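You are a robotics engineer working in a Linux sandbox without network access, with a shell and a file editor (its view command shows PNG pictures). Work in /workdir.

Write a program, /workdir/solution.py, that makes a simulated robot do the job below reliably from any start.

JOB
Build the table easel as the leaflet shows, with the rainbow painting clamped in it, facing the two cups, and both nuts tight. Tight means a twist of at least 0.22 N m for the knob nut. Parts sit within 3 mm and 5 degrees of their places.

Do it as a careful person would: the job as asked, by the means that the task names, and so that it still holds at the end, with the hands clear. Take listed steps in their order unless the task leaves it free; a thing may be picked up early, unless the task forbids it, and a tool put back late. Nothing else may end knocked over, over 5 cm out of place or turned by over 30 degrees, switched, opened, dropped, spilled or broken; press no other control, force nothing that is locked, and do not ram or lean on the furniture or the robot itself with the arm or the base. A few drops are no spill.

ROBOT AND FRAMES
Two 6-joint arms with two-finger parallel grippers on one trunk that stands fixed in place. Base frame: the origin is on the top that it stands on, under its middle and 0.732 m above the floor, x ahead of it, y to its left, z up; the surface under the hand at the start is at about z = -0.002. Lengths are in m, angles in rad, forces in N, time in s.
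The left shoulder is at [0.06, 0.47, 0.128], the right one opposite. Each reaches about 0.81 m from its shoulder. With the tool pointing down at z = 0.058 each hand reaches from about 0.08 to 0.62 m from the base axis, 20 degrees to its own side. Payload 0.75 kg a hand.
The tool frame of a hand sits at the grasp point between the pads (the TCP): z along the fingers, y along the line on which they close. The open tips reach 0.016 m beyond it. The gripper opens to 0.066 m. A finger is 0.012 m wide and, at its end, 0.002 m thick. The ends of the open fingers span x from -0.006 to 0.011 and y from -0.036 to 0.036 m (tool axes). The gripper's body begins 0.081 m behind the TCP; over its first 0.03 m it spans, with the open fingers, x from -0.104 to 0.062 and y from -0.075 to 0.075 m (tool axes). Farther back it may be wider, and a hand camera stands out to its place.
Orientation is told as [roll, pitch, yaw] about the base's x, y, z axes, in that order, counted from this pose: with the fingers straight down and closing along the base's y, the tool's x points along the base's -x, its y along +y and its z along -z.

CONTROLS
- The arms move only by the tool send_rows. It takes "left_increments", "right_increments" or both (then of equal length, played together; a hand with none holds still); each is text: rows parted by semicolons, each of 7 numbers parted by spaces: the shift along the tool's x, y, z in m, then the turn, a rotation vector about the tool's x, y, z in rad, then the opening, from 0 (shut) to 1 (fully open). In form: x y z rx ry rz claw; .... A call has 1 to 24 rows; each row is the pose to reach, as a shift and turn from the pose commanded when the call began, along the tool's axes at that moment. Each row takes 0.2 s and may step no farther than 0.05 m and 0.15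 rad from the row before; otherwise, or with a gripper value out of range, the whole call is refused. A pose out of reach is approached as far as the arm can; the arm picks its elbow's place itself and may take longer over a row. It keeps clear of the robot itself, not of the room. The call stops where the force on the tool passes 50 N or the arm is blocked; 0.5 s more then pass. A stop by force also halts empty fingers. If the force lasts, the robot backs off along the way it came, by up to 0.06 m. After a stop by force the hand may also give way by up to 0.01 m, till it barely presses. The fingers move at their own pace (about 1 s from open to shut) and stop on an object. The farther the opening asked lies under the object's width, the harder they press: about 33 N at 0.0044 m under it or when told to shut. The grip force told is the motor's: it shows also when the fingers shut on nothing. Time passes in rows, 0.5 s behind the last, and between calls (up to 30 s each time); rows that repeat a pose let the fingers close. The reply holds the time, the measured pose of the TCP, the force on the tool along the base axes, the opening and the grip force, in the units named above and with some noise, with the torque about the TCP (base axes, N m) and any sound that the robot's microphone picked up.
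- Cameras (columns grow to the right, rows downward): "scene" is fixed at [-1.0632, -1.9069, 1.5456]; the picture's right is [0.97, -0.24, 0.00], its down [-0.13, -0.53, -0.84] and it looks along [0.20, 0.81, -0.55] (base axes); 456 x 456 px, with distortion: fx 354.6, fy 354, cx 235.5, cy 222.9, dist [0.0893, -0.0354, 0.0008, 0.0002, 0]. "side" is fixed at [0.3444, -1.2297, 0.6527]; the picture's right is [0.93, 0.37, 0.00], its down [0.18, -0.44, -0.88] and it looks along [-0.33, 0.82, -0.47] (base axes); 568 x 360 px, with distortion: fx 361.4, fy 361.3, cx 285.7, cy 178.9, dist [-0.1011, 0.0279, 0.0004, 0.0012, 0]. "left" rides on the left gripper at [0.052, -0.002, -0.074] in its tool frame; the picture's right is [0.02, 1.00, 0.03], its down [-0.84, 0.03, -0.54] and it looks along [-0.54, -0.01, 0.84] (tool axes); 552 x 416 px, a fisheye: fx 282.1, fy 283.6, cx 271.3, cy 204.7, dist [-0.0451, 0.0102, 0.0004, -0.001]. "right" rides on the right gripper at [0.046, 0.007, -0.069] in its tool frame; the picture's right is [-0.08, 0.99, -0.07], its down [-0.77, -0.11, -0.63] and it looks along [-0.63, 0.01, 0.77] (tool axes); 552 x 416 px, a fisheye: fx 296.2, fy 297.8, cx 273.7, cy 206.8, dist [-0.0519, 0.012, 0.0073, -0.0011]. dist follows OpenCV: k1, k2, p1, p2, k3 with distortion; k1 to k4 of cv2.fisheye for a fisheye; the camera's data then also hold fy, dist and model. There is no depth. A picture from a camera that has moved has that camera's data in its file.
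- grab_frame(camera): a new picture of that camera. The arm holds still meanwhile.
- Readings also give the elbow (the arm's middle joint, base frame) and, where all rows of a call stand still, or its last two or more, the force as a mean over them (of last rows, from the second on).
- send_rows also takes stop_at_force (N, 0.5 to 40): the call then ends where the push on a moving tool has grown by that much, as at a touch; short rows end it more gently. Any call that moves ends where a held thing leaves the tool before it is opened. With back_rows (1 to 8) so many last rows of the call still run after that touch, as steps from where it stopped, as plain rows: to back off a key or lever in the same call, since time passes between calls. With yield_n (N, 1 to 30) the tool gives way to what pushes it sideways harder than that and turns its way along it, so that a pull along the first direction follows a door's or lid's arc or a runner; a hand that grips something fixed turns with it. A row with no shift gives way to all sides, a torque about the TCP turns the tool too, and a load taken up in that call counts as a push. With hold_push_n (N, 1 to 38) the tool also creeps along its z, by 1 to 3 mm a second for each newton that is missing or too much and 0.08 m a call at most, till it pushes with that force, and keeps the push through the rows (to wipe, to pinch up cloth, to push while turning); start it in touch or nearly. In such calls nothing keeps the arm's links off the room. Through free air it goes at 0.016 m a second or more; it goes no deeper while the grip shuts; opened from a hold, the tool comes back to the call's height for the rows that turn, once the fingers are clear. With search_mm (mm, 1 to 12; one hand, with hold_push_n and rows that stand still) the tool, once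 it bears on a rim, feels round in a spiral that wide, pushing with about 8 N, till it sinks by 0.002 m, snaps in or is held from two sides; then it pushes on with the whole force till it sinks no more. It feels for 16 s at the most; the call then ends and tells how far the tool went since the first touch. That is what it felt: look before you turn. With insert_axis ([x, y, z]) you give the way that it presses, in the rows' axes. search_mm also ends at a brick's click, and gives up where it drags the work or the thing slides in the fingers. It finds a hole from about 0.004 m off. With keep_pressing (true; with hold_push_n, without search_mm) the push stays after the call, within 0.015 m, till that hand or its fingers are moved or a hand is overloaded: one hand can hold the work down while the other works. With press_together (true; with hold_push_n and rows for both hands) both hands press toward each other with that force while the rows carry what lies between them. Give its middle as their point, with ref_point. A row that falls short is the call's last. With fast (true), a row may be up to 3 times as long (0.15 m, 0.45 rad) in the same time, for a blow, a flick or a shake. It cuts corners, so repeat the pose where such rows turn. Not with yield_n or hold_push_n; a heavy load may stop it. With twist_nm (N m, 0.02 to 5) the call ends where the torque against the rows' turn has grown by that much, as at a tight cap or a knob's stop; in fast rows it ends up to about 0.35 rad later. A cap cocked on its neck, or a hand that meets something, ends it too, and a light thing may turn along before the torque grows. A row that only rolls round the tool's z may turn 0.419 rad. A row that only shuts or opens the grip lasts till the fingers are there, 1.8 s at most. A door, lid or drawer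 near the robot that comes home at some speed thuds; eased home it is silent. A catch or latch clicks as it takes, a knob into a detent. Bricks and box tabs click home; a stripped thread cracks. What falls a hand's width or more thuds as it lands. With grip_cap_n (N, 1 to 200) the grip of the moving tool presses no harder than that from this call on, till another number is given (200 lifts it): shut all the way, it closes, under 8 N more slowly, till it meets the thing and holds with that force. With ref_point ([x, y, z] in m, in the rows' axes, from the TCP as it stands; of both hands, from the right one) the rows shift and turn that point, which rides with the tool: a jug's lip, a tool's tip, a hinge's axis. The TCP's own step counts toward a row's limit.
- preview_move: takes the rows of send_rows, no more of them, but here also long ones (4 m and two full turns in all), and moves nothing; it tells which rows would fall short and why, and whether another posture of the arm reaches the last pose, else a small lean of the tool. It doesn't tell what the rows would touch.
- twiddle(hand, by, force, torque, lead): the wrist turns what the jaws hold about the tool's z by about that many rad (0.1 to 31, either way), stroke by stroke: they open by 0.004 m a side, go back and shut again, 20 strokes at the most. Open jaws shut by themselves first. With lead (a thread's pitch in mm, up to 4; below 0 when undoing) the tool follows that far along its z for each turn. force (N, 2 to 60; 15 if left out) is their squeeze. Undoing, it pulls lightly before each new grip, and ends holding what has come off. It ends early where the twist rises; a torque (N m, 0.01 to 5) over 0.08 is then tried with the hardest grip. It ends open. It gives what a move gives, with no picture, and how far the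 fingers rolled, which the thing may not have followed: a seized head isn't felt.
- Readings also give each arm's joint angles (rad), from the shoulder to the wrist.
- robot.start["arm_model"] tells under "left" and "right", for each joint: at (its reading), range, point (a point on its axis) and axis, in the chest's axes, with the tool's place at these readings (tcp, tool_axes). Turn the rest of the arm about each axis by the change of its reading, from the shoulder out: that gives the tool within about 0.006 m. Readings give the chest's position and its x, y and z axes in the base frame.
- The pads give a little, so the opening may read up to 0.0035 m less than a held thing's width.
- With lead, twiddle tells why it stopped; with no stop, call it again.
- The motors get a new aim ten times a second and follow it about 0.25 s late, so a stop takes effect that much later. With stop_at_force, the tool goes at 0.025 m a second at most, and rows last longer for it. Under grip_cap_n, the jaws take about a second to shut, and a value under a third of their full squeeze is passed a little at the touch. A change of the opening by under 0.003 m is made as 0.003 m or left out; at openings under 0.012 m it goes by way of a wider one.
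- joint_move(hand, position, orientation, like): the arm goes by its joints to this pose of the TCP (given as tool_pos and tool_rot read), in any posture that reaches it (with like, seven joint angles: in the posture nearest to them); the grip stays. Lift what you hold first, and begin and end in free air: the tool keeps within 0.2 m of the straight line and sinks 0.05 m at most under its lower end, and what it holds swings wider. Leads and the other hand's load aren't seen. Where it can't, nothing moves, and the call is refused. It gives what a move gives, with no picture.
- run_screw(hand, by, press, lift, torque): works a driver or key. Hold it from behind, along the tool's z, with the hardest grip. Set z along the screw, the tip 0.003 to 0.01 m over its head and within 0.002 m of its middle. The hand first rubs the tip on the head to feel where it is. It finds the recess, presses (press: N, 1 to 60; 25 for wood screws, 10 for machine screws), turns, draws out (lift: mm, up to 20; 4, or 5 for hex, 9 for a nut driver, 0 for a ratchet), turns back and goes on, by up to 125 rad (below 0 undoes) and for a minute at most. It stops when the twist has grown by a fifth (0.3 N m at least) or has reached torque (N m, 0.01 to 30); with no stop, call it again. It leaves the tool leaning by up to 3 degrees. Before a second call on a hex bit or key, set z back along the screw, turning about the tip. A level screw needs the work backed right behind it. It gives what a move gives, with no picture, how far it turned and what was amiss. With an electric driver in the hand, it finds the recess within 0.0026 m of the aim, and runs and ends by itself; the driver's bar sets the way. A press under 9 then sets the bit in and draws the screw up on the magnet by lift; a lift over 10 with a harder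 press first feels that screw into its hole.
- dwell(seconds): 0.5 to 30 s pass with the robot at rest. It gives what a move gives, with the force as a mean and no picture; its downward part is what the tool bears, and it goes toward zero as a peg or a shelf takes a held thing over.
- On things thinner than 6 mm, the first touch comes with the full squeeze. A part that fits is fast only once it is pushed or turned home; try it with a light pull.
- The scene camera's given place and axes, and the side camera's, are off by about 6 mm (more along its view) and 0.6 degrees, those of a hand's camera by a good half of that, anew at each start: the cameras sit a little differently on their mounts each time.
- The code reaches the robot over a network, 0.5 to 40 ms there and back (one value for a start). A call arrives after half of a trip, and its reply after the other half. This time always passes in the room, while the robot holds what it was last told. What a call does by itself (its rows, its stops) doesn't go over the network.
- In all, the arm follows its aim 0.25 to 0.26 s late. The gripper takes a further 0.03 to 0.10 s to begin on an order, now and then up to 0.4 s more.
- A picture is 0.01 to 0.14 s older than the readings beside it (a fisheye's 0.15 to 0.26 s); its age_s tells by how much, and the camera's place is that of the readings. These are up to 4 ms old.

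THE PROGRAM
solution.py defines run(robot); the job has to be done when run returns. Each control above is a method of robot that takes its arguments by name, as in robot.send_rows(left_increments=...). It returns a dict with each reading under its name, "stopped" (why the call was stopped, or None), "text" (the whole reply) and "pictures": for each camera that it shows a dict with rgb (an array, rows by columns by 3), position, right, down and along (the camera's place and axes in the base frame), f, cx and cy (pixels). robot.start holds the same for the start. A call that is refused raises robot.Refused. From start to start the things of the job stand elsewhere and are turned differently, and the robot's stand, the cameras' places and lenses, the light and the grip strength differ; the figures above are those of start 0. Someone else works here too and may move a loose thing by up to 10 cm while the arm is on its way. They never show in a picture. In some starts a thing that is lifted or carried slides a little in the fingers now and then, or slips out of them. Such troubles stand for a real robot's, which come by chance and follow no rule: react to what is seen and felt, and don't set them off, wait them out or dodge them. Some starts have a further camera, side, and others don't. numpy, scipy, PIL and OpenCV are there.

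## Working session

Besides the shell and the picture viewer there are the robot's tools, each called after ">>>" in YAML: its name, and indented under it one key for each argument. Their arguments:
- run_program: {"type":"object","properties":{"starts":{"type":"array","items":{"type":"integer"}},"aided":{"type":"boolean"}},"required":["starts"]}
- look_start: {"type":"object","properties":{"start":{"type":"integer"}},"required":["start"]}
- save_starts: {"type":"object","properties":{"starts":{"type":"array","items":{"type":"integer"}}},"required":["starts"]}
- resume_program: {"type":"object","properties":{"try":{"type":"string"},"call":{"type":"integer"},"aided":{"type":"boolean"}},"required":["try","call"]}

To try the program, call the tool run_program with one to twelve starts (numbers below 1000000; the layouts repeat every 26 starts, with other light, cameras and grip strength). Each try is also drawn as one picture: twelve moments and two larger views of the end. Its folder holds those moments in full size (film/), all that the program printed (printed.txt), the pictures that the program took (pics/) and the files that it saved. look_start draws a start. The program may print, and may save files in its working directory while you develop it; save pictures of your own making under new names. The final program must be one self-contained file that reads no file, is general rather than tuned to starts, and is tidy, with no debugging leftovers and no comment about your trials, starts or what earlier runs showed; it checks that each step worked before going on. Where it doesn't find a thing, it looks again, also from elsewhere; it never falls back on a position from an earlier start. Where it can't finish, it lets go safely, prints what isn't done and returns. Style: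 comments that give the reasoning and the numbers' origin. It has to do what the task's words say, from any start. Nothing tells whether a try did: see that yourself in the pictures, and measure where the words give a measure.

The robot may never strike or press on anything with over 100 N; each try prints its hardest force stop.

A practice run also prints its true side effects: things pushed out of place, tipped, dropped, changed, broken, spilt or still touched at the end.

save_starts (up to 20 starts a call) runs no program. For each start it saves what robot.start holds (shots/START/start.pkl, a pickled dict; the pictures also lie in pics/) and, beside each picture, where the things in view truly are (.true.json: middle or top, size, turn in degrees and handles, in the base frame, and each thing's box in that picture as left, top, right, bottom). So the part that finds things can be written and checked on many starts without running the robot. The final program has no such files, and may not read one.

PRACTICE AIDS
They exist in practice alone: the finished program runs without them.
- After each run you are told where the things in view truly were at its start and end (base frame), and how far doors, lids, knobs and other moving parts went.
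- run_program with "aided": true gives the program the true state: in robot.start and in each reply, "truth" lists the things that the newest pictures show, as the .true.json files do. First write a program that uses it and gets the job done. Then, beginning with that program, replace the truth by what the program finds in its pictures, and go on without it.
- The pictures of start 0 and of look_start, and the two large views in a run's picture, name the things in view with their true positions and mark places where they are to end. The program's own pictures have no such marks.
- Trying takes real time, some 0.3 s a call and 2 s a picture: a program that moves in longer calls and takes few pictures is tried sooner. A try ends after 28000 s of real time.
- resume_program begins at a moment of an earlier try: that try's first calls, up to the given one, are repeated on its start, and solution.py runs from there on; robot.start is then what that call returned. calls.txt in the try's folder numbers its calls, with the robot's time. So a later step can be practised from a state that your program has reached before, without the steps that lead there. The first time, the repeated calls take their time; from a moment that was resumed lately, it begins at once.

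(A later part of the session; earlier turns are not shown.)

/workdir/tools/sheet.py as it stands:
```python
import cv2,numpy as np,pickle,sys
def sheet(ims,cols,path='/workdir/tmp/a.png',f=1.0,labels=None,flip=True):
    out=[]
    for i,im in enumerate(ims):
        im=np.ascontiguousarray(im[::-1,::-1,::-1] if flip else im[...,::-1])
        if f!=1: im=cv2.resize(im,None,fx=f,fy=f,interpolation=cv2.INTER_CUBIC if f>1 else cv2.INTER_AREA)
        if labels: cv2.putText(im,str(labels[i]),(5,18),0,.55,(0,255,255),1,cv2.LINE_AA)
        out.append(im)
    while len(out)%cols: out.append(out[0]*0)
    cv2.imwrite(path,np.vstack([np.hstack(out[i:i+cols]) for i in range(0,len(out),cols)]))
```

View /workdir/start0/pics/000_side.png

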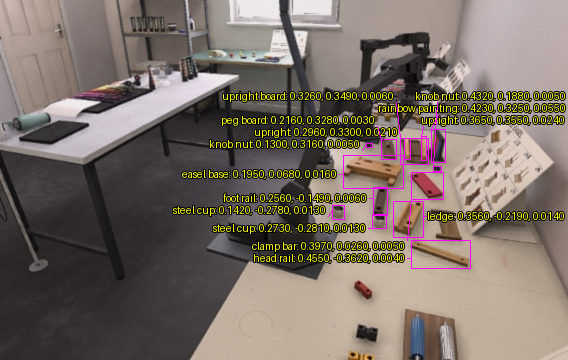

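```bash
cd /workdir && tools/lg 028 1100 1130 2 | cut -c1-200 | head -40; tools/lgs 021 482 640 | head -40
```

```text
1103 settle 1 0.7 0.9
1105 PIC 169 left
1105   fit clamp bar 0.1 158 0.65 1.6
1105   fit clamp bar 3 157 0.68 0.6
1105   fit upright 0.1 21 0.39 2.7
1105   fit upright 3 24 0.35 1.0
1105   fit upright 0.1 21 0.53 0.7
1105   fit upright 3 25 0.6 1.4
1105   fit painting 0.1 24 0.27 0.4
1105   fit painting 3 22 0.26 0.5
1105   fit head rail 0.1 205 0.78 0.8
1105   fit head rail 3 206 0.84 0.6
1105   fit nut 0.1 71 0.68 1.6
1105   fit nut 3 72 0.67 0.4
1105   fit nut 0.1 47 0.53 0.6
1105   fit nut 3 51 0.52 0.6
1105 [([0.253, 0.007, 0.012], 94.0), ([0.24, -0.059, 0.249], -148.0)] nut [0.34 1.43 0.54] tool [-0.92 -1.69 13.44] roll -2.744 lag -0.005 0.031 4.1 -0.06
1105 MARK s real 141 cpu 6 clock 1797.5
1106  nut [0.34 1.43 0.54] tool [-0.92 -1.69 13.44] roll -0.942 lag 0.007 0.0308 4.1 0.13
1107  nut [0.34 1.43 0.54] tool [-1.9  -1.69 13.43] roll 0.855 lag 0.01 0.0308 4.5 0.1
1108  nut [0.34 1.43 0.54] tool [-1.93 -0.8  13.43] roll 2.658 lag 0.007 0.0306 6.2 0.1
1110 PIC 170 left
1110   fit clamp bar 0.1 155 0.61 1.4
1110   fit clamp bar 3 154 0.61 0.7
1110   fit upright 0.1 26 0.33 3.9
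1110   fit upright 3 21 0.35 1.4
1110   fit upright 0.1 23 0.44 0.9
1110   fit upright 3 26 0.52 0.6
1110   fit painting 0.1 25 0.3 1.1
1110   fit painting 3 23 0.31 0.5
1110   fit head rail 0.1 198 0.81 1.6
1110   fit nut 0.1 69 0.56 1.1
1110   fit nut 3 73 0.65 0.7
1110   fit nut 0.1 45 0.56 1.0
1110   fit nut 3 45 0.52 0.7
1110 [([0.253, 0.007, 0.012], 94.0), ([0.239, -0.058, 0.248], -98.0)] nut [ 1.1  -0.2  -0.28] tool [-2.36 -0.85 13.45] roll 2.658 lag 0.007 0.0465 0.0 0.03
1114 settle 1 0.6 1.1
1116 PIC 171 left
1116   fit clamp bar 0.1 156 0.68 0.7
1116   fit clamp bar 3 155 0.66 0.2
[81r] 482 SEATED peg 0.82 [ 0.02 -0.29 1.09 0.77 -0.19 2.23]
482 MARK ledge real 215 cpu 21 clock 739.2
[82r] 484 fetch ledge direct inf by table 6.34 here 0.18 finish 0.25
484 take right ledge [ 0. 1.5 24. ] [ 0. 0. -1.] [-1. 0. -0.]
[83r] s1(0.6) [84r] 494 gone 18.7 width 0.02
[85r] [86r] s1(0.1) [87r] 509 fetch ledge direct 2.51 by table 6.35 here 0.18 finish 0.25
509 take right ledge [-56. 1.5 25.7] [ 0.87 0. -0.5 ] [-0.5 0. -0.87]
[88r] s3(0.3) [89r] 522 gone 19.5 width 0.02
[90r] [91r] m2.8/d3.22 s3(1.0) [92l] m2.1/d1.97 s4(0.6) [93l] m0.9/d0.89 s6(0.3) [94l] m0.7/d0.67 560 entered 20.5 of 39.5
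[95r] m1.6/d0.81 s2(0.7) [96l] m0.8/d0.58 s9(0.5) [97l] m0.4/d0.52 596 entered 40.3 of 39.5
614 short -1.8
[98l] 621 SEATED ledge 0.94 [-0.01 0.24 0.61 -3.34 17.9 -2.46]
621 MARK painting real 445 cpu 35 clock 971.4
[99l] 623 fetch painting direct 0.46 by table 4.05 here 0.11 finish 0.26
623 take left painting [ 0. 0. 40.] [-0.26 0. -0.97] [-0.97 0. 0.26]
[100l] s3(1.1) [101l] 637 gone 19.8 width 0.01
[102l] 
```

```bash
cd /workdir && cat tools/dev.py; ls runs/030_start8 runs/022_start9; grep -h SEATED runs/019_start9/log.txt runs/021*/log.txt runs/022*/log.txt; grep -h MARK runs/019_start9/log.txt runs/021*/log.txt runs/022*/log.txt
```

```text
import sys,glob,pickle,time;sys.path.insert(0,'/workdir/tools')
for _f in sorted(glob.glob('/workdir/src/*.py')): exec(compile(open(_f).read(),_f,'exec'))
VERB=0
def LOG(*a,level=1):
    if VERB: print(*a)
from sheet import sheet
from truth import truth
np.set_printoptions(precision=2,suppress=True,linewidth=220)
SHAPES={'easel base':BASE,'upright':UPRIGHT,'foot rail':FOOT_RAIL,'ledge peg':PEG,'ledge':LEDGE,'rainbow painting':PAINTING,'clamp bar':CLAMP_BAR,'head rail':HEAD_RAIL,'knob nut':NUT,'steel cup':CUP}
def scale_of(T): return np.mean([t['size'][0]*1e3/n for t in T for k,n in(('easel base',200),('ledge',168),('head rail',160)) if t['name']==k]+[t['size'][2]*1e3/254 for t in T if t['name']=='upright'])
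def overlay(p,belief,f=2,mask=True):
    p.locate();im=p.rgb.copy()
    if mask: im[p.sight()<1]=im[p.sight()<1]*.7+[0,0,70]
    im=cv2.resize(im.astype(np.uint8),None,fx=f,fy=f,interpolation=cv2.INTER_CUBIC)
    for t in belief.things:
        if t.known:
            o=Outline(p,t.body,belief.bodies(but=[t]))
            for u,s in zip(o.pixels,o.faint): cv2.circle(im,tuple(int(round((a*f+(f-1)/2)*16)) for a in u),int(7*f),(0,0,255) if s else (0,255,0),-1,cv2.LINE_AA,4)
    return im
def load(s,run='007'):
    st=pickle.load(open(f'/workdir/shots/{s}/start.pkl','rb'));d=pickle.load(open(f'/workdir/runs/{run}_start{s}/log.pkl','rb'))
    B=Belief();arms={h:ArmModel(B,st,h) for h in d};P=[]
    for h,a in arms.items():
        for p in d[h]['pics']:
            a.q=p['q'];a.width=p['w'];P.append(Picture(p['c'],a,(np.zeros((0,3)),np.zeros(0))));P[-1].tag=p['tag'];P[-1].truth=p['truth']
    return B,arms,P
def boot(s):
    B,arms,P=load(s)
    for a in arms.values(): learn_camera(a,[p for p in P if p.arm is a and p.width>.06])
    Q=[p for p in P if p.width>.06];base=Thing(B,'easel base',BASE);r=Rest(BASE);LOW,HIGH=(-.03,-.72),(.72,.66)
    C=sorted([c for p in Q for c in Chart([p],LOW,HIGH,.006).candidates(r,1,2)],key=lambda c:-c[0])[:3]
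    choose(base,C,Q,30);examine(base,P,10)
    for n,r in(('ledge',Rest(LEDGE)),('foot rail',Rest(FOOT_RAIL,turns=2))):
        t=Thing(B,n,r.shape);choose(t,Chart(Q,LOW,HIGH).candidates(r,B.size,2),Q);examine(t,P,8)
    return B,arms,P
runs/022_start9:
calls.txt
film
film.png
log.txt
pics
printed.txt
solution.py
st

runs/030_start8:
calls.txt
film
film.png
log.txt
pics
printed.txt
solution.py
st
0| 127 SEATED upright 0.8940937734393373 [-0.04 -0.02  0.23 -0.1   2.25 -3.08]
0| 175 SEATED upright 0.9375571717865755 [-0.11 -0.11  0.33 -0.92  2.24  8.94]
0| 306 SEATED foot rail 0.8132257913387121 [-1.27  0.08 -0.48 -6.92 -1.28  2.53]
0| 412 SEATED peg 0.834885548725196 [ 0.42  0.35  1.13 -2.76  0.03  1.82]
0| 482 SEATED peg 0.825632273437714 [ 0.02 -0.29  1.09  0.77 -0.19  2.23]
0| 621 SEATED ledge 0.944712935375014 [-0.01  0.24  0.61 -3.34 17.9  -2.46]
0| 729 SEATED painting 0.6712691011812671 [ 1.56 -1.15 -0.38  5.22 34.24 -0.24]
0| 809 SEATED clamp bar 0.8334735551652804 [ 1.87  0.18  1.35 -0.61 20.94  1.19]
0| 864 SEATED head rail 0.9124943998955398 [ 1.58 -0.48  1.25 -3.17 -2.94  3.65]
0| 910 SEATED nut 0.23549534756656862 [ 2.57 -0.02  0.45 -0.    0.    0.  ]
0|1004 SEATED nut 0.6869558339240632 [  1.75  -1.14   7.02 -27.24  18.53  -2.21]
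0|1045 SEATED cup 0.6477620193573025 [ 0.03  0.7   0.24 -3.89  5.34  0.04]
1|  61 MARK surveyed real 120 cpu 39 clock 128.3
1|  78 MARK upright real 150 cpu 47 clock 166.7
1| 127 MARK upright real 217 cpu 51 clock 251.4
1| 175 MARK foot rail real 283 cpu 54 clock 335.3
1| 306 MARK peg real 420 cpu 64 clock 487.1
1| 306 MARK peg real 0 cpu 1 clock 0
1| 412 MARK peg real 149 cpu 16 clock 657.7
1| 482 MARK ledge real 215 cpu 21 clock 739.2
1| 621 MARK painting real 445 cpu 35 clock 971.4
1| 621 MARK painting real 384 cpu 1 clock 0
1| 729 MARK clamp bar real 568 cpu 14 clock 1166.1
1| 809 MARK head rail real 687 cpu 20 clock 1301.4
1| 864 MARK nut real 765 cpu 24 clock 1402.1
1| 910 MARK nut real 843 cpu 29 clock 1484.9
1|1004 MARK cup real 947 cpu 35 clock 1595.4
1|1045 MARK cup real 1014 cpu 40 clock 1666.2
```

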